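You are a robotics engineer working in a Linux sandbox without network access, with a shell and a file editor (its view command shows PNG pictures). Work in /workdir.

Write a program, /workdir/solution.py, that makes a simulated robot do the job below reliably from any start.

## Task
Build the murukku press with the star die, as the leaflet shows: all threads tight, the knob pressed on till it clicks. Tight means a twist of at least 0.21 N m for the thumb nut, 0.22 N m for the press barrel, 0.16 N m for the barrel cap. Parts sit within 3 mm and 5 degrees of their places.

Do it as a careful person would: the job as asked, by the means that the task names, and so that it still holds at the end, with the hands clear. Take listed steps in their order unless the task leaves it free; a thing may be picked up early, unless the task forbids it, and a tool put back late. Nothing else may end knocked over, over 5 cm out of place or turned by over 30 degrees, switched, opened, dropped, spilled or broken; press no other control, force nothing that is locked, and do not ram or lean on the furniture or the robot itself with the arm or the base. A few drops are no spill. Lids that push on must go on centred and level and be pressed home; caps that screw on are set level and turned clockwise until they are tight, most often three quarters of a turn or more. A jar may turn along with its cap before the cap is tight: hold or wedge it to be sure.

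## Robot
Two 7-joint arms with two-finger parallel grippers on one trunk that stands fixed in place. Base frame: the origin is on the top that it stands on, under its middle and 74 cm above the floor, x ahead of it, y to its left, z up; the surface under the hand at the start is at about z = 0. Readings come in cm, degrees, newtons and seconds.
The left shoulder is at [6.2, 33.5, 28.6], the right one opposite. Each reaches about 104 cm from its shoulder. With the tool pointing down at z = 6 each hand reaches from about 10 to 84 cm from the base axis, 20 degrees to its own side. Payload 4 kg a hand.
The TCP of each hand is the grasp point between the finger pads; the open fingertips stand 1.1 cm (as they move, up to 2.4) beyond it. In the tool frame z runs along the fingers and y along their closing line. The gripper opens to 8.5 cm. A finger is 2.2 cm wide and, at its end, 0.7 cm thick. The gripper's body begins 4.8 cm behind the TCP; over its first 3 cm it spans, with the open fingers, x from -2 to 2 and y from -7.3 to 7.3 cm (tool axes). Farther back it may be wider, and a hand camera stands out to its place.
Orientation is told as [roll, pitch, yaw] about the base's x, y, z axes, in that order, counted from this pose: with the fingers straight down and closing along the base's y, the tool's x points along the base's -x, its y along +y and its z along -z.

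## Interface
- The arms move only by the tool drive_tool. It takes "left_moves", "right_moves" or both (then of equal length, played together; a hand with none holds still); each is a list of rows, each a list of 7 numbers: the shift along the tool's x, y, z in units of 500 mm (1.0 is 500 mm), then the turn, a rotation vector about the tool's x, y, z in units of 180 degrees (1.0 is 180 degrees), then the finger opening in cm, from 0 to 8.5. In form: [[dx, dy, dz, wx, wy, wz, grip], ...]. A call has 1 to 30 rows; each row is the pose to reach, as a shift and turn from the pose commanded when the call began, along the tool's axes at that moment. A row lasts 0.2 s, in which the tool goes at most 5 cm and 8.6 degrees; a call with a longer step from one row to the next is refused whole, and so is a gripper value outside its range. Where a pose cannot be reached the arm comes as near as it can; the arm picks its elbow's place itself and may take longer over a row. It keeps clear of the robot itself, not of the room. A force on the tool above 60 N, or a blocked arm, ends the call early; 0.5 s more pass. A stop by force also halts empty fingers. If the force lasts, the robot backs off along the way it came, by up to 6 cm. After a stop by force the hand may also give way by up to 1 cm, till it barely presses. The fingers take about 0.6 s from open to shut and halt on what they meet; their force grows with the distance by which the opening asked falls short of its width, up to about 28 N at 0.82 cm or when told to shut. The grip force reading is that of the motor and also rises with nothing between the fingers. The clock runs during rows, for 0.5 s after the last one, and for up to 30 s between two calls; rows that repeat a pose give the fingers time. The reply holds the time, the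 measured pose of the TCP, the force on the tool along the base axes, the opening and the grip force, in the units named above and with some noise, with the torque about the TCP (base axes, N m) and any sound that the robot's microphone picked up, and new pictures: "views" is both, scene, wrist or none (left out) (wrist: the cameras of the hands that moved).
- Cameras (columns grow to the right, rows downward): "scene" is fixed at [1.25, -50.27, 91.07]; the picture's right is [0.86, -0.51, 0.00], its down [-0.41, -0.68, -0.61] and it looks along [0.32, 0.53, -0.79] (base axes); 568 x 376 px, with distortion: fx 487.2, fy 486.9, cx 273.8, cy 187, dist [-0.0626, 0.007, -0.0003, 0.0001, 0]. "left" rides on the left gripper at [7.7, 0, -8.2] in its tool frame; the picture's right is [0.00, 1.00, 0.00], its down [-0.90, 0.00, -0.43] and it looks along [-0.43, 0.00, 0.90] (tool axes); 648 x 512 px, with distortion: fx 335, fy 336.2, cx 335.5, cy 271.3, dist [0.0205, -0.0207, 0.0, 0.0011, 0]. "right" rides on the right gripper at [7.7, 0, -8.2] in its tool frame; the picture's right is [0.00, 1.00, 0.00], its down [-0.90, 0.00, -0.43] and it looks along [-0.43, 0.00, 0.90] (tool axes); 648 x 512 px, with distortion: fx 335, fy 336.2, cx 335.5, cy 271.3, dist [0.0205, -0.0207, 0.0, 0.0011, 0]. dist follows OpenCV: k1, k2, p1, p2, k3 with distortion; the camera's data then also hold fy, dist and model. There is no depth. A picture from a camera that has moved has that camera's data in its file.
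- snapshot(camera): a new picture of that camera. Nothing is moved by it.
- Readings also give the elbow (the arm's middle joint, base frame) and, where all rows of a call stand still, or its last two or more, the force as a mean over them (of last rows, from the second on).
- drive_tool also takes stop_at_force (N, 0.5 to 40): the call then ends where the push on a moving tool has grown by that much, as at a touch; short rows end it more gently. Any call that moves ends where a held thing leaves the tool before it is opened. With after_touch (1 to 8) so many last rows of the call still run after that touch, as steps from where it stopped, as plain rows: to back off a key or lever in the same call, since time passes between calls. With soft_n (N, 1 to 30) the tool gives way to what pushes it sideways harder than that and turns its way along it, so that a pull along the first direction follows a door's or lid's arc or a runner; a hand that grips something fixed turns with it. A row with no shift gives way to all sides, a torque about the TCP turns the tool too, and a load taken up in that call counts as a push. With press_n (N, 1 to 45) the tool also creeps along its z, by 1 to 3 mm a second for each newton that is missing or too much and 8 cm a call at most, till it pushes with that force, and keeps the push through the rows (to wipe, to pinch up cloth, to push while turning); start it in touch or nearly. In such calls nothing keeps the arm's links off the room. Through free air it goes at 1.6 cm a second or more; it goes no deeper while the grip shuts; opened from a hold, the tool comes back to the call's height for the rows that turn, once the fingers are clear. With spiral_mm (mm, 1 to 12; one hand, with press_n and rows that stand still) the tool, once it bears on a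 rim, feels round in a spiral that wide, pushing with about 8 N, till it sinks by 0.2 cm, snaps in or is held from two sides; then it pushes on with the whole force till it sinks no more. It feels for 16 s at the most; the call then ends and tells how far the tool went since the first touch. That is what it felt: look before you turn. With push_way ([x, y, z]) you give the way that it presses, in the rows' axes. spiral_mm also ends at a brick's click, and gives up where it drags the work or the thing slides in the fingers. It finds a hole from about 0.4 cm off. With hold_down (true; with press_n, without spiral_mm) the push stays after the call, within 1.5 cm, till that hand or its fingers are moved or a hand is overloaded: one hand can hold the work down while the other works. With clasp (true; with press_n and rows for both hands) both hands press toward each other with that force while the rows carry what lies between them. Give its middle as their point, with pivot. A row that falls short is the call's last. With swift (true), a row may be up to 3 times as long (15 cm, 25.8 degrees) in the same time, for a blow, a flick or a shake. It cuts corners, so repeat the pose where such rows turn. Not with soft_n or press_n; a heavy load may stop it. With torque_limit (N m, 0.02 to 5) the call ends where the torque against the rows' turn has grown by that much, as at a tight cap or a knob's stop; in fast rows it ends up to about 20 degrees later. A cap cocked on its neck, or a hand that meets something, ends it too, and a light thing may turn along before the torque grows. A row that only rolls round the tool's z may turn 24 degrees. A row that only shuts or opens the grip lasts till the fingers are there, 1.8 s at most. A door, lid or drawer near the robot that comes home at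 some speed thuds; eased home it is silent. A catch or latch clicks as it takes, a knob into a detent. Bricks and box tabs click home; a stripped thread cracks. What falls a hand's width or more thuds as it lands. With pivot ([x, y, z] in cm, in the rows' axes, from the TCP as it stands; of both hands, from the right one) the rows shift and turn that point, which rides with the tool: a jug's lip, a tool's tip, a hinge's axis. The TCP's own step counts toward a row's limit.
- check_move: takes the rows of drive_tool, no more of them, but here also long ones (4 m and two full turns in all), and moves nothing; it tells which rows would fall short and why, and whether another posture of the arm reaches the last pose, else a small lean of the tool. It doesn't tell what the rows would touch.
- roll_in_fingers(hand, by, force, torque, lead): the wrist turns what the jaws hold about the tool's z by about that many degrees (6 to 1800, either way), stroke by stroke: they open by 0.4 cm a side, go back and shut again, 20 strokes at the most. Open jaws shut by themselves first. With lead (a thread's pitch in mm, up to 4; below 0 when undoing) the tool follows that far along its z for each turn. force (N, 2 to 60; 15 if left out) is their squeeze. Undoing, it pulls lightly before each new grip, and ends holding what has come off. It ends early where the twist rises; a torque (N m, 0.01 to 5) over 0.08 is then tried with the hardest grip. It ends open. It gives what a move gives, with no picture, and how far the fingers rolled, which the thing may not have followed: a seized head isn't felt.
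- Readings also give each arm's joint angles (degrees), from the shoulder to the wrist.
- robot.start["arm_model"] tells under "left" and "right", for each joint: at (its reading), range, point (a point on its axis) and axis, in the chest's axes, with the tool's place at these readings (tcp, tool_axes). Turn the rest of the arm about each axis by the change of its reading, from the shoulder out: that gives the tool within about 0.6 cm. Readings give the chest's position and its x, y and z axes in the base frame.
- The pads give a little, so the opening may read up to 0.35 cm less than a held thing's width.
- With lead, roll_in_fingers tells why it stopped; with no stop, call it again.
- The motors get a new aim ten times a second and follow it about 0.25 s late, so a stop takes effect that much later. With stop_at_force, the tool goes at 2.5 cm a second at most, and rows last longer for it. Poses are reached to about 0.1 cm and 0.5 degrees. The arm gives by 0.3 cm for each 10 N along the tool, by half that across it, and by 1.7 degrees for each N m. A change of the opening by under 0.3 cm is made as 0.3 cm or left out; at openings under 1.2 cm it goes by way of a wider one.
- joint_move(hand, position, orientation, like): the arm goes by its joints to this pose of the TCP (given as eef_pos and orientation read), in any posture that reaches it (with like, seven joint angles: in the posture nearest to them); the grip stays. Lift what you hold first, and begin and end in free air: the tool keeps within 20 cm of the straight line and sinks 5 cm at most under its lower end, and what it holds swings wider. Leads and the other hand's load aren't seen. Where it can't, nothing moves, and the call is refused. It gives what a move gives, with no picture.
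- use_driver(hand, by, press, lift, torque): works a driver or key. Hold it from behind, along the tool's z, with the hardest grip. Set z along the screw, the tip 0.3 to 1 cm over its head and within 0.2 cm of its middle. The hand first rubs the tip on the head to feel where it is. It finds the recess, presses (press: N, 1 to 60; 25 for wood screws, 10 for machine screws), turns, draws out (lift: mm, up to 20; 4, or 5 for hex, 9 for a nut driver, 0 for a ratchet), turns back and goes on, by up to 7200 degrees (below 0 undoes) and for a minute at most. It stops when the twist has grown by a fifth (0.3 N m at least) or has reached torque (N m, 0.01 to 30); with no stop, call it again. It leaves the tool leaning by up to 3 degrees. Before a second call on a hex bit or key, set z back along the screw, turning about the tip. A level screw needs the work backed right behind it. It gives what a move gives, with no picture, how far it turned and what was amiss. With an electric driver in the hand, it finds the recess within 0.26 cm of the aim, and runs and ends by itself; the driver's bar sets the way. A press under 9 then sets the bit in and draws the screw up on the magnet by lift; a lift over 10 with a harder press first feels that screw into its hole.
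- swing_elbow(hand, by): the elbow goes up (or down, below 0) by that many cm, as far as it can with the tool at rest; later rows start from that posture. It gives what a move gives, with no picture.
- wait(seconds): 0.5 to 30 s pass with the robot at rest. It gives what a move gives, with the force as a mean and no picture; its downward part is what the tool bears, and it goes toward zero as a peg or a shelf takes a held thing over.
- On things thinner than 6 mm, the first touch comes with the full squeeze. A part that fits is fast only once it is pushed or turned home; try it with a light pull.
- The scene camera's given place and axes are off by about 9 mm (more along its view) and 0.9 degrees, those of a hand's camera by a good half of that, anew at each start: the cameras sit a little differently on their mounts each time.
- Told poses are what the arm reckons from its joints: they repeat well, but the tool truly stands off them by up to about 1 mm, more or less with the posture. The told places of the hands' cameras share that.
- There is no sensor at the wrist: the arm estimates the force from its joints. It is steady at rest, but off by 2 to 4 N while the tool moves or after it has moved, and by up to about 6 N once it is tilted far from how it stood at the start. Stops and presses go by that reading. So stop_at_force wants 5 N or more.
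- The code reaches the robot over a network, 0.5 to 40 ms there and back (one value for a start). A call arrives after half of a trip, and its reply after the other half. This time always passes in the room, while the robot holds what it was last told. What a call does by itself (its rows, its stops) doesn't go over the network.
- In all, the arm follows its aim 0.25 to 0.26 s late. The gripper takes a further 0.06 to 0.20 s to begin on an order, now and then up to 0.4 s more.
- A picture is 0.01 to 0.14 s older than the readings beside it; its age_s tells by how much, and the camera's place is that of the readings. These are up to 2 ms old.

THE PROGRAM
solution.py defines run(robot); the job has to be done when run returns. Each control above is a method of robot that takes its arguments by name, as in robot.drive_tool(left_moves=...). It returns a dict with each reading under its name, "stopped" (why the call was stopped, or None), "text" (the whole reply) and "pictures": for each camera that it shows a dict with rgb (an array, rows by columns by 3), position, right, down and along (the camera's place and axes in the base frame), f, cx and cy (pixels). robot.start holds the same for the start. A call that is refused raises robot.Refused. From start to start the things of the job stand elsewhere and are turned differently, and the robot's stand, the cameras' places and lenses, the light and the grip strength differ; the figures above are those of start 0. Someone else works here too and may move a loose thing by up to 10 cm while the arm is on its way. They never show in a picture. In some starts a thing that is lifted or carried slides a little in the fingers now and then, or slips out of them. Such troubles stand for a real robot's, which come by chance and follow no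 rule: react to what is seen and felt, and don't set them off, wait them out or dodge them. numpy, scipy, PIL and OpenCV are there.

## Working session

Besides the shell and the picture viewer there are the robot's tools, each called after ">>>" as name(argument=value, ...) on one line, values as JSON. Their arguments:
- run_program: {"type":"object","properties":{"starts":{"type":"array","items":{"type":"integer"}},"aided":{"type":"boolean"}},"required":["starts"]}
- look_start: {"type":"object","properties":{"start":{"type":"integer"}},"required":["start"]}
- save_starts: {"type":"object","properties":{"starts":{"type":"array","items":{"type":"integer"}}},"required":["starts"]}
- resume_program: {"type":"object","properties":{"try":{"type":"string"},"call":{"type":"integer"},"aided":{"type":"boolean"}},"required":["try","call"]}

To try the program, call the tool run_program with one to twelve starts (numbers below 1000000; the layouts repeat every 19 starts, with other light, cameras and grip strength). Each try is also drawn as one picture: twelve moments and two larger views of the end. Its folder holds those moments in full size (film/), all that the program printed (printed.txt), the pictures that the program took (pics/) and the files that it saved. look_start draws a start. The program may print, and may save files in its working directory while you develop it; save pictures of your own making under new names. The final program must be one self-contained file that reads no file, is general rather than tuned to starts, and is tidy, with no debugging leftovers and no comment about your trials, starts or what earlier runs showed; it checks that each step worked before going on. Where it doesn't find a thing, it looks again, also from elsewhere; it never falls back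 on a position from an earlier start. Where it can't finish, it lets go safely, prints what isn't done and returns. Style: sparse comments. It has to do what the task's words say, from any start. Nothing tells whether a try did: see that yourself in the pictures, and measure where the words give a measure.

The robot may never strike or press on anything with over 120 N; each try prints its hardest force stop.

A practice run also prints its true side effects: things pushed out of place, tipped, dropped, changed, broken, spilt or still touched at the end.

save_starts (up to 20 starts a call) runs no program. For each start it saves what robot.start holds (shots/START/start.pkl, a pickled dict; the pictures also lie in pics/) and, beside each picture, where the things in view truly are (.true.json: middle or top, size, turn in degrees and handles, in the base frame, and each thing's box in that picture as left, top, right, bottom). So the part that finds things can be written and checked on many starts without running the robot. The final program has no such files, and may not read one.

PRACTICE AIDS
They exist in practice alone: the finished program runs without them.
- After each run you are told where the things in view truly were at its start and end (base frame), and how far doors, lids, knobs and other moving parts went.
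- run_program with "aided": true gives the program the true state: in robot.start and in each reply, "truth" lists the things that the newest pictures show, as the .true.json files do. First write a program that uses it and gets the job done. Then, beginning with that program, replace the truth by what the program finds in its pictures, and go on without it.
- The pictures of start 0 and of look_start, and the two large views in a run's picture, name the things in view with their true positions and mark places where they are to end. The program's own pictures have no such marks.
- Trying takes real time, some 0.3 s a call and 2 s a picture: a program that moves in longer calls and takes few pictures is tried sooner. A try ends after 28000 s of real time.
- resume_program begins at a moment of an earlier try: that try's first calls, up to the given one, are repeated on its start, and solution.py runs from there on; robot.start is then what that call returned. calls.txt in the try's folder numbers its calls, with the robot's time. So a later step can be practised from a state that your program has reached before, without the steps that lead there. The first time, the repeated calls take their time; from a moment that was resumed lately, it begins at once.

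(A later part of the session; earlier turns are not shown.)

```bash
cd /workdir; cat src/f_job.py
```

```text
# ---------------------------------------------------------------- the job

STANDOFF, HOVER, LIKELY = 8.0, 2.5, 0.55
LOOSE, IN_HAND, ON_SEAT = (2, 2, 1, 15, 15, 10), (0.3, 0.03, 0.3, 0.5, 5, 2), (0.08, 0.08, 0.2, 1.5, 1.5, 0.5)


class Scout:
    """Gets the arms about and finds out where things are."""

    def __init__(self, robot):
        self.robot, self.readings = robot, dict(robot.start)
        self.arms = [Arm(robot, side, self.readings) for side in HANDS]
        self.room = Room(self.arms)
        self.stand, self.rest = Thing(STAND, None, 'wood'), Thing(DIE_REST)
        self.leaflet = Thing(LEAFLET, None, 'pale')
        self.steps = leaflet_steps(self.stand)
        self.parts = [step.part for step in self.steps]
        self.yoke, self.die = self.parts[0], self.parts[3]
        self.press = [self.stand]
        self.room.things += [self.stand, self.rest, self.leaflet, *self.parts]
        self.chart, self.elbow_room, self.inland = Chart((38, 0), (58, 82), 0.5), None, None
        self.setbacks = 0

    def travel(self, arm, q, goal=None):
        other = self.room.other(arm)
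        if other.parking is not None and not other.parked and not other.load and q is not arm.parking:
            self.park(other)
        route = self.room.route(arm, q)
        if route is None:
            raise NoWay('there is no free way')
        for stop in route:
            arm.glide(stop, goal if stop is q else None)

    def visit(self, arm, goal):
        for q in arm.chain.solve(goal):
            if self.room.arm_clearance(arm, q[None], beside=self.room.other(arm).parking)[0] > 2:
                with contextlib.suppress(Trouble):
                    self.travel(arm, q, goal)
                    return True
        return False

    def park(self, arm):
        self.travel(arm, arm.parking)
        arm.parked = True

    def choose_parking(self, arm):
        for degrees in (60, 40, 20, 0, -20):
            out = degrees * arm.outward
            for q in arm.chain.solve(upright(arm.column.pose(spin(Z, out) @ [31, 0, 48]), out))[:1]:
                if self.room.clearance(arm.balls(q[None], 8.5))[0] > 3.5:
                    return q
        return arm.joints

    def price(self, arm, option, *rest, extra=0.0):
        """Adds the cost of changing hands, and after setbacks some chance, so that other ways get tried."""
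        return option and (option[0] + extra + 10 * arm.parked + self.room.chance.uniform(0, 4 * self.setbacks),
                           arm, option[1], *rest)

    def look(self, arm):
        arm.call('wait', seconds=0.5)
        return self.view(self.robot.snapshot(camera=arm.side)['pictures'][arm.side], arm)

    def view(self, picture, arm):
        other = self.room.other(arm)
        columns = [[*each.column.pose.p[:2], z, 5] for each in self.arms for z in range(2, 33, 4)]
        view = View(picture, arm, np.vstack([other.balls(other.joints[None])[0],
                                             arm.chain.links(arm.joints[None])[0], columns]))
        self.screen([view])
        return view

    def screen(self, views, things=()):
        for view in views:
            view.mask([thing for thing in (*MAST, self.leaflet, *things) if thing.pose])

    def sweep(self, x, height):
        """Pictures of the whole table from high up."""
        views, self.room.floor = [], 26
        for arm in sorted(self.arms, key=lambda arm: arm.outward * arm.pose.p[1]):
            if arm.aim.p[2] < 34 and arm.parking is None:
                arm.drive(arm.aim + Z * (34 - arm.aim.p[2]))
            for y, camera in ((26, -90), (24, 0), (16, 90)):
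                if self.visit(arm, upright([x, y * arm.outward, height], camera * arm.outward)):
                    views.append(self.look(arm))
            if len(views) < 4 and arm.parking is None:
                self.visit(arm, upright([38, 30 * arm.outward, 48], 0))
        return views

    def survey(self):
        views = []
        for x, height in ((38, 45), (46, 40), (30, 42)):
            views += self.sweep(x, height)
            if self.find_stand(views) and self.find_leaflet(views):
                break
        else:
            raise Trouble('the stand or the leaflet is not to be seen')
        self.room.floor = 13
        for arm in self.arms:
            arm.parking = self.choose_parking(arm)
        for arm in sorted(self.arms, key=lambda arm: arm is not views[-1].arm):
            out = bearing(self.stand.pose.p - arm.chain.shoulder)
            for camera in sorted((-90, 0, 90), key=lambda degrees: -degrees * arm.joints[6]):
                if self.visit(arm, upright(self.stand.pose.p + Z * 21, out - camera)):
                    views.append(self.look(arm))
        self.take_stock(views)
        self.room.floor = 0

    def take_stock(self, views):
        self.stand.pose = fit(views, self.stand, 1.5, arms=self.arms)
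        self.screen(views)
        self.find_parts(views)
        self.map_table(views)

    def find_stand(self, views):
        found = best((-score, pose) for score, pose in self.chart.search(views, self.stand, Pose()))
        if found:
            self.stand.pose = found[1]
            self.stand.pose = fit(views, self.stand, 3.3, arms=self.arms)
            self.screen(views)
        return found and likeness(views, self.stand) > 0.65

    def find_leaflet(self, views):
        """Also sets a wall where the table ends behind the leaflet."""
        found = best((-score, pose) for score, pose in self.chart.leaflet(views)
                     if score > 0.45 and angle((pose.p - self.stand.pose.p)[:2], pose.R[:2, 0]) < 60)
        if not found:
            return False
        foot = Pose(found[1].p * [1, 1, 0], spin(Z, bearing(found[1].R[:, 0])))
        self.leaflet.pose = fit(views, self.leaflet.at(found[1]))
        self.screen(views)
        table = foot.local(self.chart.points[self.bare_table(views)])[:, 0]
        back = foot @ Pose(X * LEAFLET_DEPTH, spin(Y, -100))
        wall = foot @ Pose(X * max(LEAFLET_DEPTH, np.percentile(table, 99.8)))
        self.room.things += [Thing(LEAFLET, back + back.R[:, 0] * -3.4), Thing(WALL, wall)]
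        return True

    def bare_table(self, views):
        values, weights = self.chart.layers(views, 'table', 0.2)
        return ((values > 0.5) & (weights > 0)).any(0)

    def map_table(self, views):
        known = np.min([thing.distance(self.chart.points + Z * 0.5)
                        for thing in (self.stand, self.rest, *self.parts) if thing.pose], 0) < 2
        usable = self.bare_table(views) | known
        unknown = ~usable & (self.chart.layers(views, 'table', 0.2)[1] > 0).any(0)
        self.room.things.append(Clutter(self.chart, self.chart.gaps(self.chart.gaps(~unknown) > 5) <= 5))
        self.elbow_room = self.chart.gaps(self.chart.gaps(usable) > 1)
        outline = cv2.convexHull(np.argwhere(self.elbow_room > 3)[:, ::-1].astype(np.int32))
        self.inland = self.chart.gaps(cv2.fillConvexPoly(np.ones(usable.shape, np.uint8), outline, 0) > 0)

    def others(self, part):
        return [thing for thing in (self.stand, self.rest, *self.parts) if thing.pose and thing is not part]

    def vacant(self, part, pose):
        """Whether the part could be there without sinking into the table or into another thing."""
        core = pose(part.shape.cloud - part.shape.normals * 0.14)
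        return core[:, 2].min() > -0.15 and all(other.shape.holds(other.pose.local(core)).mean() < 0.1
                                                for other in self.others(part))

    def find_parts(self, views):
        chart, found = Chart(self.stand.pose.p, (48, 48)), []
        for part in {part.shape: part for part in self.parts}.values():
            found += [(*option, part.shape) for option in chart.search(views, part, part.rests[0], 4, self.press)]
        for score, pose, shape in sorted(found, key=lambda option: -option[0]):
            part = next((part for part in self.parts if part.shape is shape and not part.pose), None)
            if part and score > LIKELY and self.vacant(part, pose):
                part.pose = pose
        self.find_rest(views, chart)

    def find_rest(self, views, chart):
        found = best((-score, pose) for score, pose in chart.search(views, self.rest, Pose(), 3, self.press)
                     if score > 0.5 and self.stand.distance(pose.p[None])[0] > 2)
        if found:
            flipped = self.die.pose and found[1].local(self.die.pose.p)[0] > 0
            self.rest.pose = found[1] @ Pose(R=spin(Z, 180 * bool(flipped)))

    def likeliest(self, part, found, bar=LIKELY):
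        """Of these (likeness, pose), the best pose that the part can have."""
        found = best((-score, pose) for score, pose in found if score > bar and self.vacant(part, pose))
        return found and found[1]

    def still_there(self, view, part, within):
        """Sets the part's pose right by the picture and tells whether it is about where it was."""
        before, others = part.pose, self.others(part)
        pose = fit([view], part, 0.45, others=others)
        score = likeness([view], part.at(pose), others)
        level = before + part.middle * [-1, -1, 0]
        rivals = Chart(part.middle, (14, 14), 0.2).search([view], part, level, 3, others)
        if not part.two_way:
            upended = Chart(part.middle, (9, 9), 0.2).search([view], part, part.flipped(level), 1, others)
            rivals += [rival for rival in upended if rival[0] > score + 0.12]
        pose = self.likeliest(part, [rival for rival in rivals if rival[0] > score + 0.05]) or score > 0.4 and pose
        part.lose(part.middle)
        if not pose:
            return False
        part.pose = part.nearest(pose, before)
        return apart(part.pose.p, before.p) < within and np.linalg.norm(turn_vector(part.pose.R @ before.R.T)) < 8

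    def peer(self, target, distance, views):
        """Takes a picture of that place from another side than those of the views."""
        for leans in ([0 * X], spin(Z, np.arange(0, 360, 60))[:, :, 0] * 22):
            options = []
            for lean, camera, arm in itertools.product(leans, range(0, 360, 45), self.arms):
                tool = Pose(target, turn(lean)) @ upright(Z * distance, camera)
                if all(apart(tool(CAMERA_MOUNT), view.camera.p) > 10 for view in views):
                    options.append(self.price(arm, self.room.approach(arm, tool, [Z * 2], [8.5])))
            if best(options):
                _, arm, q = best(options)
                self.travel(arm, q)
                return [self.look(arm)]
        return []

    def rule_out(self, views, loose):
        """Follows up loose things that were nudged, and hides the brass ones, which look alike, from the search."""
        self.screen(views)
        for thing in loose:
            nudged = thing.at(fit(views, thing, min(2, 0.4 * thing.shape.reach)))
            moved = apart(nudged.middle, thing.middle) > 0.6
            if moved and likeness(views, nudged) > max(LIKELY, likeness(views, thing) + 0.15):
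                thing.pose = nudged.pose
        self.screen(views, [thing for thing in loose if thing.colour == 'brass'])

    def seek(self, views, step, near, span, bar=LIKELY):
        """Searches the pictures for the part as it may have fallen: on the table, on the press or on its seat."""
        part, others = step.part, self.others(step.part)
        self.rule_out(views, [thing for thing in others if thing not in self.press])
        chart, over_press = Chart(near, (span, span)), Chart(self.stand.pose.p, (13, 13))
        resting = [option for rest in part.rests for option in chart.search(views, part, rest, 3, others)]
        on_foot, perched = ([option for rest in part.rests
                             for option in over_press.search(views, part, rest + Z * level, count, others)]
                            for level, count in ((FOOT_TOP, 4), (POST_TOP + 1.5, 2)))
        seats = [step.seat(height) for height in {step.home, step.stop, step.entry}]

        def refit(poses, within, slack, doubt=0.0):
            poses = [fit(views, part.at(pose), within, slack, others) for pose in poses]
            return [(likeness(views, part.at(pose), others) - doubt, pose) for pose in poses]

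        askew = refit([pose for score, pose in resting + on_foot + perched if score > 0.2] + seats, 0.7, LOOSE, 0.04)
        askew += refit([pose for score, pose in askew if score > 0.4], 0.7, LOOSE, 0.04)
        on_foot = [(score, pose) for score, pose in on_foot
                   if self.stand.distance(pose(part.shape.cloud)).min() < 0.3]
        part.pose = self.likeliest(part, resting + on_foot + askew + refit(seats, 0.3, ON_SEAT), bar)
        return bool(part.pose)

    def hunt(self, step):
        """Looks for a part that is not where it was, first near by and then over the whole table."""
        near = self.stand.pose.p if step.part.near is None else step.part.near
        self.room.floor, views = 13, []
        try:
            for _ in range(3):
                views += self.peer(near * [1, 1, 0], 27 + 2 * self.setbacks, views)
            if not (views and self.seek(views, step, near, 25)):
                views += self.sweep(38, 45)
                if not self.seek(views, step, self.stand.pose.p, 55, 0.42):
                    raise Trouble('it is not to be seen')
        finally:
            self.room.floor = 0


class Planner(Scout):
    """Chooses hands, grasps and places. Options are tuples that begin with a cost in seconds."""
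    able = ()

    def grasps(self, part, pose, lean):
        """Grasps from above that leave room for the hand, each with the fingers' gaps before and after."""
        tilt = 90 * round(pose.tilt / 90)
        for slant, azimuth in itertools.product({tilt - lean, tilt + lean}, part.azimuths):
            grasps = [part.grasp(azimuth, slant, share) for share in (1, 0.6, 0.2)]
            tool = pose @ grasps[0]
            if abs(tool.R[2, 1]) < 0.55 and tool.axis[2] < -0.4:
                if lean and self.room.tight:
                    grasps.append(part.by_corners(pose, grasps[0]))
                for grasp, spare in itertools.product(grasps, (2, 1)):
                    gaps = min(8.5, part.width + spare), part.width
                    if self.room.hand_clearance(pose @ grasp, gaps, [part]) > 0.27 * spare:
                        yield grasp, gaps
                        break

    def covered(self, part, pose):
        cloud = pose(part.shape.cloud)
        return (self.yoke in self.press and cloud[:, 2].max() < POST_TOP + 0.3
                and self.yoke.distance(cloud * [1, 1, 0] + Z * POST_TOP).min() < 2)

    def way_out(self, part, pose, tool):
        """The shift that frees the part: up, or toward the hand if it lies under the yoke."""
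        return tool.axis * [-11, -11, 0] + Z * 2 if self.covered(part, pose) else Z * 4

    def picks(self, part, pose, arms, lean):
        """Ways to take the part, as (cost, arm, posture, pose of the part, grasp, gaps)."""
< truncated lines 291-450 >
...ess would jam, so its low end is raised first."""
        lowest = pose(arm.load.shape.cloud)[:, 2].min()
        if 4 < pose.tilt < 30 and lowest > POST_TOP - 1:
            pose = Pose(pose.p + Z * (pose.p[2] - lowest), align(pose.axis, Z) @ pose.R)
            arm.drive(pose @ arm.hold.inverse(), step=0.3)
        arm.stance = arm.load.resting(pose.R)
        arm.drive(arm.aim + 0.9 * self.way_out(arm.load, pose, arm.aim), step=1.5)
        self.check_grip(arm)

    def close_on(self, arm, part, pose):
        arm.drive(grip=0)
        if abs(arm.gap - part.width) > 0.3:
            part.lose(pose.p)
            raise Trouble('the fingers missed it')
        hold = arm.pose.inverse() @ pose
        arm.load, arm.hold, arm.pinch = part, hold + Y * -hold(Z * part.pinch)[1], arm.gap

    def check_grip(self, arm):
        arm.load.near = arm.pose.p
        if abs(arm.gap - arm.pinch) > 0.28:
            raise Trouble('it slipped from the fingers')

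    def check_hold(self, arm, view):
        """Sees how the part now sits in the fingers; returns how sure that is."""
        part, options, pad = arm.load, [], Pose(Z * 1.5)
        self.check_grip(arm)
        slight = (0, 0, 0), (0, 0.4, 0), (0, -0.3, 0), (0.3, 0, 0), (-0.3, 0, 0), (0, 0.1, 8), (0, 0.1, -8)
        for slides in (slight, itertools.product((-0.6, 0, 0.6), (0, 0.35, 0.7), (-14, 0, 14))):
            for x, z, lean in slides:
                guess = view.tool @ pad @ Pose([x, 0, z], spin(Y, lean)) @ pad.inverse() @ arm.hold
                pose = fit([view], part.at(guess), 0.35, IN_HAND, axes=view.tool.R)
                doubt = 0.04 * bool(options) + 0.04 * (slides is not slight)
                options.append((doubt - likeness([view], part.at(pose)), pose))
            if best(options)[0] < -0.65:
                break
        doubt, pose = best(options)
        arm.hold = view.tool.inverse() @ pose
        return -doubt

    def withdraw(self, arm, opening, distance):
        """Lets go and backs off along the fingers."""
        if abs(opening - arm.grip) > 0.2:
            arm.drive(grip=opening)
        arm.load = None
        arm.drive(arm.aim + arm.aim.axis * -distance, step=1.5)
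        arm.drive(grip=8.5)

    def hand_over(self, giver):
        """The other hand takes the part by its top; returns that arm."""
        part, taker = giver.load, self.room.other(giver)
        for _, given, taken, grasp in itertools.islice(self.meetings(giver, part, giver.hold), 8):
            with contextlib.suppress(NoWay):
                self.travel(giver, given)
                self.travel(taker, taken)
                break
        else:
            raise Trouble('there is no room for both hands')
        self.check_hold(giver, self.look(giver))
        pose = giver.pose @ giver.hold
        tool = pose @ grasp
        taker.drive(tool + tool.axis * (1 - STANDOFF), part.width + 1.2)
        if taker.drive(tool, step=0.5, stop_at_force=10)['stopped']:
            raise Trouble('the hands are in each other\'s way')
        self.check_grip(giver)
        self.close_on(taker, part, pose)
        taker.stance = Pose()
        self.withdraw(giver, part.width + 1.2, STANDOFF)
        self.check_grip(taker)
        return taker

    def put_down(self, arm, takers):
        part = arm.load
        found = self.at_spot(arm, part, arm.hold.inverse(), arm.stance, takers)
        if not found:
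            raise Trouble('there is no place to put it down')
        _, q, pose = found
        self.travel(arm, q)
        self.check_hold(arm, self.look(arm))
        tool = part.nearest(pose, arm.aim @ arm.hold) @ arm.hold.inverse()
        arm.drive(tool + Z * 1.0, step=1.5)
        arm.drive(tool + Z * -0.25, step=0.12, stop_at_force=7)
        self.check_grip(arm)
        arm.drive(arm.pose + Z * 0.03)
        self.withdraw(arm, part.width + 1.5, STANDOFF)
        part.pose = pose

    def locate_base(self, view, step, held=()):
        """The pose of the step's base as this hand sees it."""
        others = [*held, *(thing for thing in self.press if thing is not step.base)]
        return fit([view], step.base, 0.25, (0.1, 0.1, 0.01, 0.01, 0.01, 0.2), others)

    def lower(self, arm, step):
        """Brings the held part onto its seat; returns the pose of the base."""
        part = step.part
        found = self.at_seat(arm, step, arm.hold.inverse())
        if not found:
            raise Trouble('the seat is out of reach')
        self.travel(arm, found[1])

        def height():
            self.check_grip(arm)
            return (arm.pose @ arm.hold).p[2]

        for tries in range(3):
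            view = self.look(arm)
            if self.check_hold(arm, view) < 0.45:
                raise Trouble('it does not sit right in the fingers')
            base = self.locate_base(view, step, [part.at(view.tool @ arm.hold)])
            tool = part.nearest(step.seat(0, base), arm.aim @ arm.hold) @ arm.hold.inverse()
            arm.drive(tool + Z * (step.entry + 0.7), step=1)
            arm.drive(tool + Z * (step.home if step.lead else step.stop - 0.35), step=0.12, stop_at_force=7)
            if step.stop + 0.3 < height() < step.entry + 0.3 and (tries or part.shape.round):
                arm.drive(dwell=3, press_n=10, spiral_mm=3)
            sunk = step.lead and height() < step.stop - 0.45
            if height() < step.stop + 0.3 and not sunk:
                return base
            self.draw_up(arm, step)
            if sunk:
                raise NoThread('it meets no thread')
        raise Trouble('it does not go on')

    def draw_up(self, arm, step):
        """Lifts the held part straight off its seat."""
        rise = step.entry + HOVER - (arm.aim @ arm.hold).p[2]
        stopped = arm.drive(arm.aim + Z * rise, step=0.5, stop_at_force=20)['stopped']
        self.check_grip(arm)
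        if stopped:
            arm.load = None
            raise Trouble('it does not come off')

    def reach_seat(self, step):
        """Brings an open hand over a part that is on its seat; returns the arm and the pose of the base."""
        found = best(self.price(arm, self.at_seat(arm, step, step.part.grasp())) for arm in self.arms)
        if not found:
            raise Trouble('the seat is out of reach')
        _, arm, q = found
        self.travel(arm, q)
        base = self.locate_base(self.look(arm), step, [step.part])
        step.part.lose(base.p)
        return arm, base

    def straddle(self, arm, step, base):
        """Centres the open fingers on a part that is on its seat."""
        arm.drive(grip=max(arm.grip, step.part.width + 0.9))
        arm.load = None
        tool = upright(step.seat(step.home + 0.3 + step.part.grasp().p[2], base).p, bearing(arm.aim.R[:, 0]))
        if arm.drive(tool, step=0.5, stop_at_force=14)['stopped']:
            raise Trouble('the fingers cannot get round it')

    def roll(self, arm, step, base, **how):
        """Turns the part on its seat; returns why that ended and how far the fingers rolled."""
        self.straddle(arm, step, base)
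        reply = arm.call('roll_in_fingers', hand=arm.side, **how)
        arm.aim, arm.grip, why = arm.pose, arm.gap, reply['stopped'] or ''
        if 'hold nothing' in why:
            raise Trouble('it fell off')
        return why, abs(reply.get('fingers rolled', 0))

    def tighten(self, arm, step, base):
        """Screws the part down until the twist is reached twice running; tells whether it went the whole way."""
        turned = stops = 0
        for _ in range(10):
            why, degrees = self.roll(arm, step, base, by=720, torque=step.torque, lead=step.lead)
            turned, stops = turned + degrees, stops + 1 if 'torque asked' in why or 'too hard' in why else 0
            if stops > 1:
                step.fastened = True
                return turned > 0.7 * step.thread
            if not stops and turned > step.thread + 1000:
                break
        raise Trouble('it does not come tight')

    def take_off(self, step):
        """Takes a part off its seat again; returns the arm that holds it."""
        part = step.part
        arm, base = self.reach_seat(step)
        self.straddle(arm, step, base)
        step.fastened = False
        for _ in range(int(step.thread / 720) + 3 if step.lead else 0):
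            self.roll(arm, step, base, by=-720, force=30, torque=3 * step.torque, lead=-step.lead)
            if arm.gap < part.width + 0.3:
                break
        self.close_on(arm, part, step.seat(step.stop, base))
        arm.stance = Pose()
        self.draw_up(arm, step)
        return arm

    def push(self, arm, step, base, forces):
        """Pushes on top of the part with shut fingers, harder each time, until it clicks."""
        part = step.part
        arm.drive(grip=max(arm.grip, part.width + 1.2))
        arm.load = None
        top = step.stop + 2 * part.shape.middle[2] + fingertips(0)
        over = upright(step.seat(top + 1, base).p, bearing(arm.aim.R[:, 0]))
        arm.drive(over, step=1.5)
        arm.drive(grip=0)
        arm.drive(over + Z * (step.home - step.stop - 1.2), step=0.15, stop_at_force=6)
        for force in forces:
            arm.drive(dwell=8, press_n=force)
            if arm.clicked or arm.pose.p[2] < top + step.home - step.stop - 1:
                break
        arm.drive(over, step=0.5)
        step.fastened = step.clicks and (arm.clicked or step.fastened)

    def confirm(self, arm, step, base, felt):
        """Lets go and, unless it was felt to go home, sees whether the part sits where it belongs."""
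        part = step.part
        top = max(thing.pose(thing.shape.cloud)[:, 2].max() for thing in (*self.press, part.at(step.seat(step.stop))))
        self.withdraw(arm, max(arm.grip, part.width + 1.2), top + 5.5 - arm.aim.p[2])
        view = self.look(arm)
        seen = part.at(fit([view], part.at(step.seat(step.home, base)), 0.25, ON_SEAT, self.press))
        pose = step.base.pose @ base.inverse() @ seen.pose
        if not (felt or likeness([view], seen, self.press) > 0.45 and step.done(pose)):
            raise Trouble('it is not home')
        part.pose = pose

    def mount(self, step):
        part = step.part
        if not part.pose:
            self.hunt(step)
        if step.done(part.pose):
            return
        seated = (step.fastens or part is self.die) and step.meets(part.pose, step.stop)
        if seated and not step.lead:
            arm, base = self.reach_seat(step)
        else:
            take = self.fetch if not seated else self.turn_over if step.wrong_end else self.take_off
            arm = take(step)
            step.fastened = step.wrong_end = False
            base = self.lower(arm, step)
        part.lose(arm.pose.p)
        felt = step.lead and self.tighten(arm, step, base)
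        if step.clicks or seated and not step.lead:
            self.push(arm, step, base, (14, 24, 34, 45) if step.clicks else (8,))
        self.confirm(arm, step, base, felt)

    def turn_over(self, step):
        """Takes the part off its seat; returns the arm that then holds it by its other end."""
        arm = self.take_off(step)
        arm.hold, arm.stance = step.part.flipped(arm.hold), step.part.flipped(arm.stance)
        return self.hand_over(arm)

    def set_aside(self, step):
        if not step.part.pose:
            self.hunt(step)
        if step.meets(step.part.pose, step.entry):
            self.put_down(self.take_off(step), self.arms)

    def bring_out(self, step):
        self.put_down(self.fetch(step), self.arms)

    def free_hands(self):
        """Backs the empty hands off, then puts down what is still held."""
        for arm in sorted(self.arms, key=lambda arm: bool(arm.load)):
            part = arm.load
            if part:
                part.lose(arm.pose.p)
                arm.call('wait', seconds=1.5)
                if arm.gap > 0.3:
                    with contextlib.suppress(Trouble):
                        self.put_down(arm, self.arms)
            if arm.grip < 8.4:
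                part = arm.load
                if part:
                    part.lose(arm.pose.p)
                self.withdraw(arm, max(arm.gap + 1, part.width + 1 if part else 0), STANDOFF)

    def attempt(self, action, step):
        """Carries out the action, and after a setback looks where the part is and tries again."""
        for setbacks in range(9):
            self.setbacks = setbacks
            try:
                return action(step)
            except Trouble as trouble:
                print(f'{step.part.name}: {trouble}')
                self.free_hands()
                if isinstance(trouble, NoThread) and step.base.two_way or isinstance(trouble, Covered) and setbacks:
                    raise
        raise Trouble(f'the {step.part.name} could not be handled')

    def strip(self, base):
        """Takes off all that has been built onto the base. The die cannot be gripped and stays in the yoke."""
        while self.press[-1] is not base:
            if self.press.pop() is self.die:
                self.die.lose(self.die.middle)
            else:
                self.attempt(self.set_aside, self.next_step)

    def go_back(self, step, trouble):
        """Undoes as much as is needed to get on with the step."""
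        if isinstance(trouble, Covered):
            self.strip(self.stand)
            self.attempt(self.bring_out, step)
        else:
            # The barrel's ends look alike, but the cap may take on only one of them.
            self.strip(step.base)
            self.press.pop()
            self.next_step.wrong_end = True

    @property
    def next_step(self):
        return self.steps[len(self.press) - 1]

    def build(self):
        self.survey()
        reversals = 0
        while len(self.press) <= len(self.steps):
            step = self.next_step
            part = step.part
            for arm in self.arms:
                arm.clicked = False
            try:
                self.attempt(self.mount, step)
            except (Covered, NoThread) as trouble:
                reversals += 1
                if reversals > 5:
                    raise
                self.go_back(step, trouble)
                continue
            level = Pose([*part.pose.p[:2], step.home], spin(Z, bearing(part.pose.R[:, 0])))
            part.pose = level if part is self.yoke else step.seat(step.home)
            self.press.append(part)


def run(robot):
    job = Job(robot)
    try:
        job.build()
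        print('The press is built.')
    except (Trouble, ValueError) as trouble:
        missing = ', '.join(part.name for part in job.parts if part not in job.press)
        print(f'Stopped: {trouble}. Not fitted: {missing}.')
        with contextlib.suppress(Trouble):
            job.free_hands()
    for arm in job.arms:
        if arm.parking is not None and not arm.parked:
            with contextlib.suppress(Trouble):
                job.park(arm)
```

>>> resume_program(try="033_start95", call=179, aided=true)

```text
start 95: the program ran to its end; ended at 763 s after 31 calls; force stops 0; side effects: none; picture: runs/034_start95/film.png
truly, at the start (base frame, cm): press yoke middle [30.5, 21.7, 1.1], turned -46.0 degrees; star die middle [53.9, 9.8, 2.9], turned -90.0 degrees; plunger middle [58.6, -43.1, 6.1], turned 67.0 degrees; thumb nut middle [43.5, 16.9, 0.8], turned 69.0 degrees; thumb nut middle [50.5, -2.3, 0.8], turned 18.0 degrees; press barrel middle [53.4, -14.7, 2.4], turned -88.0 degrees; barrel cap middle [29.7, -15.1, 1.1], turned 81.0 degrees; plunger knob middle [41.5, -38.1, 2.0], turned 154.0 degrees; noodle die middle [53.9, 17.8, 2.9], turned -90.0 degrees; die rest middle [53.9, 13.8, 1.3], turned -90.0 degrees; press leaflet middle [68.4, -10.9, 13.3], turned -91.0 degrees; murukku tray middle [55.0, -60.0, 1.1], turned -2.0 degrees; dough basin middle [55.0, 40.0, 4.1], turned -90.0 degrees
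truly, at the end (base frame, cm): press yoke middle [38.9, -10.0, 7.3], turned -90.0 degrees; star die middle [39.3, -10.2, 8.0], turned -92.0 degrees; plunger middle [58.6, -43.1, 6.1], turned 67.0 degrees; thumb nut middle [39.0, -3.0, 8.1], turned -23.0 degrees; thumb nut middle [39.0, -17.0, 8.1], turned -170.0 degrees; press barrel middle [53.4, -14.7, 2.4], turned -88.0 degrees; barrel cap middle [29.7, -15.1, 1.1], turned 81.0 degrees; plunger knob middle [41.5, -38.1, 2.0], turned 154.0 degrees; press leaflet middle [68.4, -10.9, 13.3], turned -91.0 degrees; die rest middle [53.9, 13.8, 1.3], turned -90.0 degrees; noodle die middle [53.9, 17.8, 2.9], turned -90.0 degrees
start [([39.3, -10.1, 8.0], 25)] tcp [39.55 -9.99 20.98] gap 8.51 F [ 1.7  1.2 -2. ]
down 243 [([39.3, -10.1, 8.0], 25)] tcp [ 38.96 -10.01  10.51] gap 6.61 F [ 1.   0.8 -1.5]
shut [([39.3, -10.2, 8.1], 26)] tcp [39.15 -9.92 10.95] gap 3.44 F [2.2 2.9 2.7]
open [([39.3, -10.2, 8.0], 26)] tcp [39.15 -9.91 10.96] gap 6.61 F [ 1.   0.7 -3.3]
up [([39.3, -10.2, 8.0], 26)] tcp [ 38.94 -10.    12.56] gap 6.61 F [ 2.   0.2 -2.3]
down 153 [([39.3, -10.2, 8.0], 26)] tcp [38.97 -9.98 10.5 ] gap 6.61 F [ 1.8  1.4 -0.3]
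shut [([38.9, -10.0, 8.6], 48)] tcp [38.93 -9.95 10.5 ] gap 3.4 F [ 3.3  1.2 -0.4]
open [([39.3, -10.2, 8.0], 26)] tcp [38.94 -9.97 10.51] gap 6.61 F [ 2.2  1.  -1.5]
up [([39.3, -10.2, 8.0], 26)] tcp [38.96 -9.96 12.47] gap 6.61 F [ 1.8  0.2 -3.1]
down 200 [([39.3, -10.2, 8.0], 26)] tcp [38.92 -9.98 10.53] gap 6.61 F [ 2.6  0.4 -0.7]
shut [([39.3, -10.2, 8.1], 26)] tcp [39.71 -9.83 10.82] gap 3.56 F [9.2 2.5 0.4]
open [([39.3, -10.2, 8.0], 26)] tcp [39.69 -9.81 10.86] gap 6.64 F [ 2.   0.6 -1.9]
up [([39.3, -10.2, 8.0], 26)] tcp [ 38.21 -10.12  12.28] gap 6.64 F [ 2.1  0.8 -3.4]
```

```bash
cd /workdir; sed -n 288,452p src/f_job.py
```

```text
    def picks(self, part, pose, arms, lean):
        """Ways to take the part, as (cost, arm, posture, pose of the part, grasp, gaps)."""
        poses = [pose] + [part.flipped(pose)] * part.two_way
        for pose in (pose for pose in poses if pose.tilt < 135 or not part.two_way):
            for (grasp, gaps), arm in itertools.product(self.grasps(part, pose, lean), arms):
                tool = pose @ grasp
                shifts = [-tool.axis * STANDOFF, self.way_out(part, pose, tool)]
                option = self.room.approach(arm, tool, shifts, gaps, [part])
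                if option:
                    yield self.price(arm, option, pose, grasp, gaps, extra=30 * abs(tool.R[2, 1]))

    def at_seat(self, arm, step, grasp):
        """The best posture over the seat, with the part held that way."""
        turns = range(0, 360, 30) if step.part.shape.round else (0, 180)
        rise = Z * (step.entry + HOVER - step.stop)
        return best(self.room.approach(arm, step.seat(step.stop) @ Pose(R=spin(Z, degrees)) @ grasp,
                                       [rise, rise + Z * 3], [step.part.width + 2], [step.part, *self.press],
                                       rolling=step.lead > 0) for degrees in turns)

    def free_spots(self, part, arms):
        """Clear places on the table within easy reach of one of the arms, the best first."""
        points = self.chart.points[::6, ::6].reshape(-1, 3)
        radius = apart(part.shape.cloud, 0 * X).max()
        balls = np.stack([np.c_[points + Z * z, np.full(len(points), radius + 4)] for z in (1, 8)], 1)
        room = np.minimum(self.room.clearance(balls, [part]) + 4, self.chart.read(self.elbow_room, points) - radius)
        handy = np.any([np.abs(apart(points, arm.chain.shoulder) - 47) < 15 for arm in arms], 0)
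        handy &= room > min(2, 5.5 - radius)
        for thing in (MAST[0], *(arm.column for arm in self.arms)):
            handy &= apart(points, thing.pose.p) > 20
        cost = (apart(points, part.middle if part.pose else part.near) + 0.5 * apart(points, self.stand.pose.p)
                + 6 * np.maximum(0, 6 - room))
        spots = []
        for point in points[handy][np.argsort(cost[handy])]:
            if all(apart(point, spot) > 7 for spot in spots):
                spots.append(point)
        return spots

    def fits_in(self, part, pose):
        cloud = pose(part.shape.cloud)
        return min(self.room.clearance(np.c_[cloud, np.zeros(len(cloud))], [part]),
                   self.chart.read(self.elbow_room, cloud).min()) > 1.5

    def at_spot(self, arm, part, grasp, stance, takers, start=None):
        """Where to set the part down so that one of the takers can get at it, as (cost, posture, pose)."""
        spots = self.free_spots(part, takers)
        for group in (spots[:3], spots[3:9], spots[9:18]):
            options = []
            for (rank, spot), degrees in itertools.product(enumerate(group), range(0, 360, 40)):
                pose = Pose(spot, spin(Z, degrees)) @ stance
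                tool = pose @ grasp + Z * 0.3
                option = self.fits_in(part, pose) and self.room.approach(
                    arm, tool, [Z * 3, -tool.axis * STANDOFF], [part.width + 1.5, part.width], [part], start)
                if option:
                    options.append((option[0] + rank, option[1], pose))
            for option in sorted(options, key=lambda option: option[0])[:30]:
                if any(self.picks(part, option[2], takers, 0)):
                    return option
        return None

    def meetings(self, giver, part, hold):
        """Ways for the other hand to take the part by its top, as (cost, giver's posture, taker's posture, grasp)."""
        taker, gaps = self.room.other(giver), (part.width + 1.2, part.width)
        hand = np.vstack([hand_balls(gap) for gap in gaps])

        def closeness(grasp):
            tool = hold @ grasp
            return -gap_between(carried(hand, tool.p[None], tool.R[None]), hand)[0]

        grasps = [grasp for grasp in sorted(map(part.grasp, part.azimuths), key=closeness)[:2] if closeness(grasp) < 0]
        lean = angle(hold.axis, -Z) / 2
        places = np.array(list(itertools.product(range(18, 55, 9), range(-30, 31, 10), (8, 12, 17, 24, 33))))
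        costs = (apart(places, giver.pose.p) / 10 + 2 * places[:, 2]
                 + np.maximum(0, 20 - apart(places, self.stand.pose.p))
                 + np.maximum(0, 28 - self.chart.read(self.inland, places)))
        options = []
        for cost, place in sorted(zip(costs, places), key=lambda option: option[0]):
            for heading, roll in itertools.product((-130, -90, -50), range(0, 360, 90)):
                R = spin(Z, heading * giver.outward) @ spin(Y, -lean) @ DOWN @ spin(Z, roll)
                tool = Pose(place - R @ hold(part.shape.middle), R)
                if (tool @ hold).axis[2] < -0.2:
                    continue
                given = self.room.approach(giver, tool, [0 * Z, -tool.axis * STANDOFF], gaps, [part])
                for grasp in grasps if given else ():
                    theirs = tool @ hold @ grasp
                    back = giver.chain.follow(given[1], -tool.axis * STANDOFF)[-1]
                    taken = self.room.approach(taker, theirs, [-theirs.axis * STANDOFF], gaps, [part], beside=back)
                    if taken:
                        options.append((cost + given[0] + taken[0], given[1], taken[1], grasp))
            if len(options) > 8:
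                yield from sorted(options, key=lambda option: option[0])[:2]
                options = []
        yield from sorted(options, key=lambda option: option[0])

    def best_pick(self, step, leans):
        part, found = step.part, None
        seats = {arm: self.at_seat(arm, step, part.grasp()) for arm in self.arms}
        self.able = [arm for arm in self.arms if seats[arm]]
        for lean in leans:
            relays, options = 0, [found]
            for cost, arm, *way in sorted(self.picks(part, part.pose, self.arms, lean), key=lambda option: option[0]):
                q, pose, grasp, _ = way
                if pose.tilt > 45:
                    then = seats[self.room.other(arm)] or (40,)
                elif lean == 0 and seats[arm]:
                    then = seats[arm]
                else:
                    relays += 1
                    then = relays <= 3 and self.at_spot(arm, part, grasp, part.resting(pose.R), self.able, q)
                    cost += 30
                options.append(then and (cost + then[0] + lean / 4, arm, *way))
            found = best(options)
            if found and found[0] < 45:
                break
        return found

    def plan(self, step):
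        """How to take the part, as (cost, arm, posture, pose of the part, grasp, gaps)."""
        covered = self.covered(step.part, step.part.pose)
        for tight, leans in ((False, (0, 20, 40)), (True, (0, 7, 13, 20, 30, 40, 48, 56, 64))):
            self.room.tight = tight
            found = self.best_pick(step, leans)
            if found and not (covered and self.setbacks > 4):
                return found
        step.part.lose(step.part.middle)
        raise Covered('it lies under the yoke') if covered else Trouble('no hand can get at it')


class Job(Planner):
    """Handles the parts."""

    def fetch(self, step):
        """Returns the arm that now holds the part by its top."""
        part = step.part
        for _ in range(6):
            if not part.pose:
                self.hunt(step)
            _, arm, q, part.pose, grasp, gaps = self.plan(step)
            self.travel(arm, q)
            if self.still_there(self.look(arm), part, 0.8) and self.pick(arm, part, grasp, gaps[0]):
                if arm.stance.tilt > 45:
                    arm = self.hand_over(arm)
                if arm in self.able and angle(arm.hold.axis, -Z) < 12:
                    return arm
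                self.put_down(arm, self.able)
        raise Trouble('it could not be taken')

    def pick(self, arm, part, grasp, opening):
        tool = part.pose @ grasp
        arm.drive(tool + tool.axis * (2 - STANDOFF), opening)
        if arm.drive(tool, step=0.5, stop_at_force=10)['stopped']:
            part.lose(part.middle)
        if not part.pose or not self.still_there(self.look(arm), part, 0.35):
            self.withdraw(arm, opening, STANDOFF)
            return False
        pose = part.pose
        self.close_on(arm, part, pose)
        part.lose(part.middle)
        self.lift(arm, pose)
        return True

    def lift(self, arm, pose):
        """A part that hangs askew on the press would jam, so its low end is raised first."""
        lowest = pose(arm.load.shape.cloud)[:, 2].min()
        if 4 < pose.tilt < 30 and lowest > POST_TOP - 1:
```

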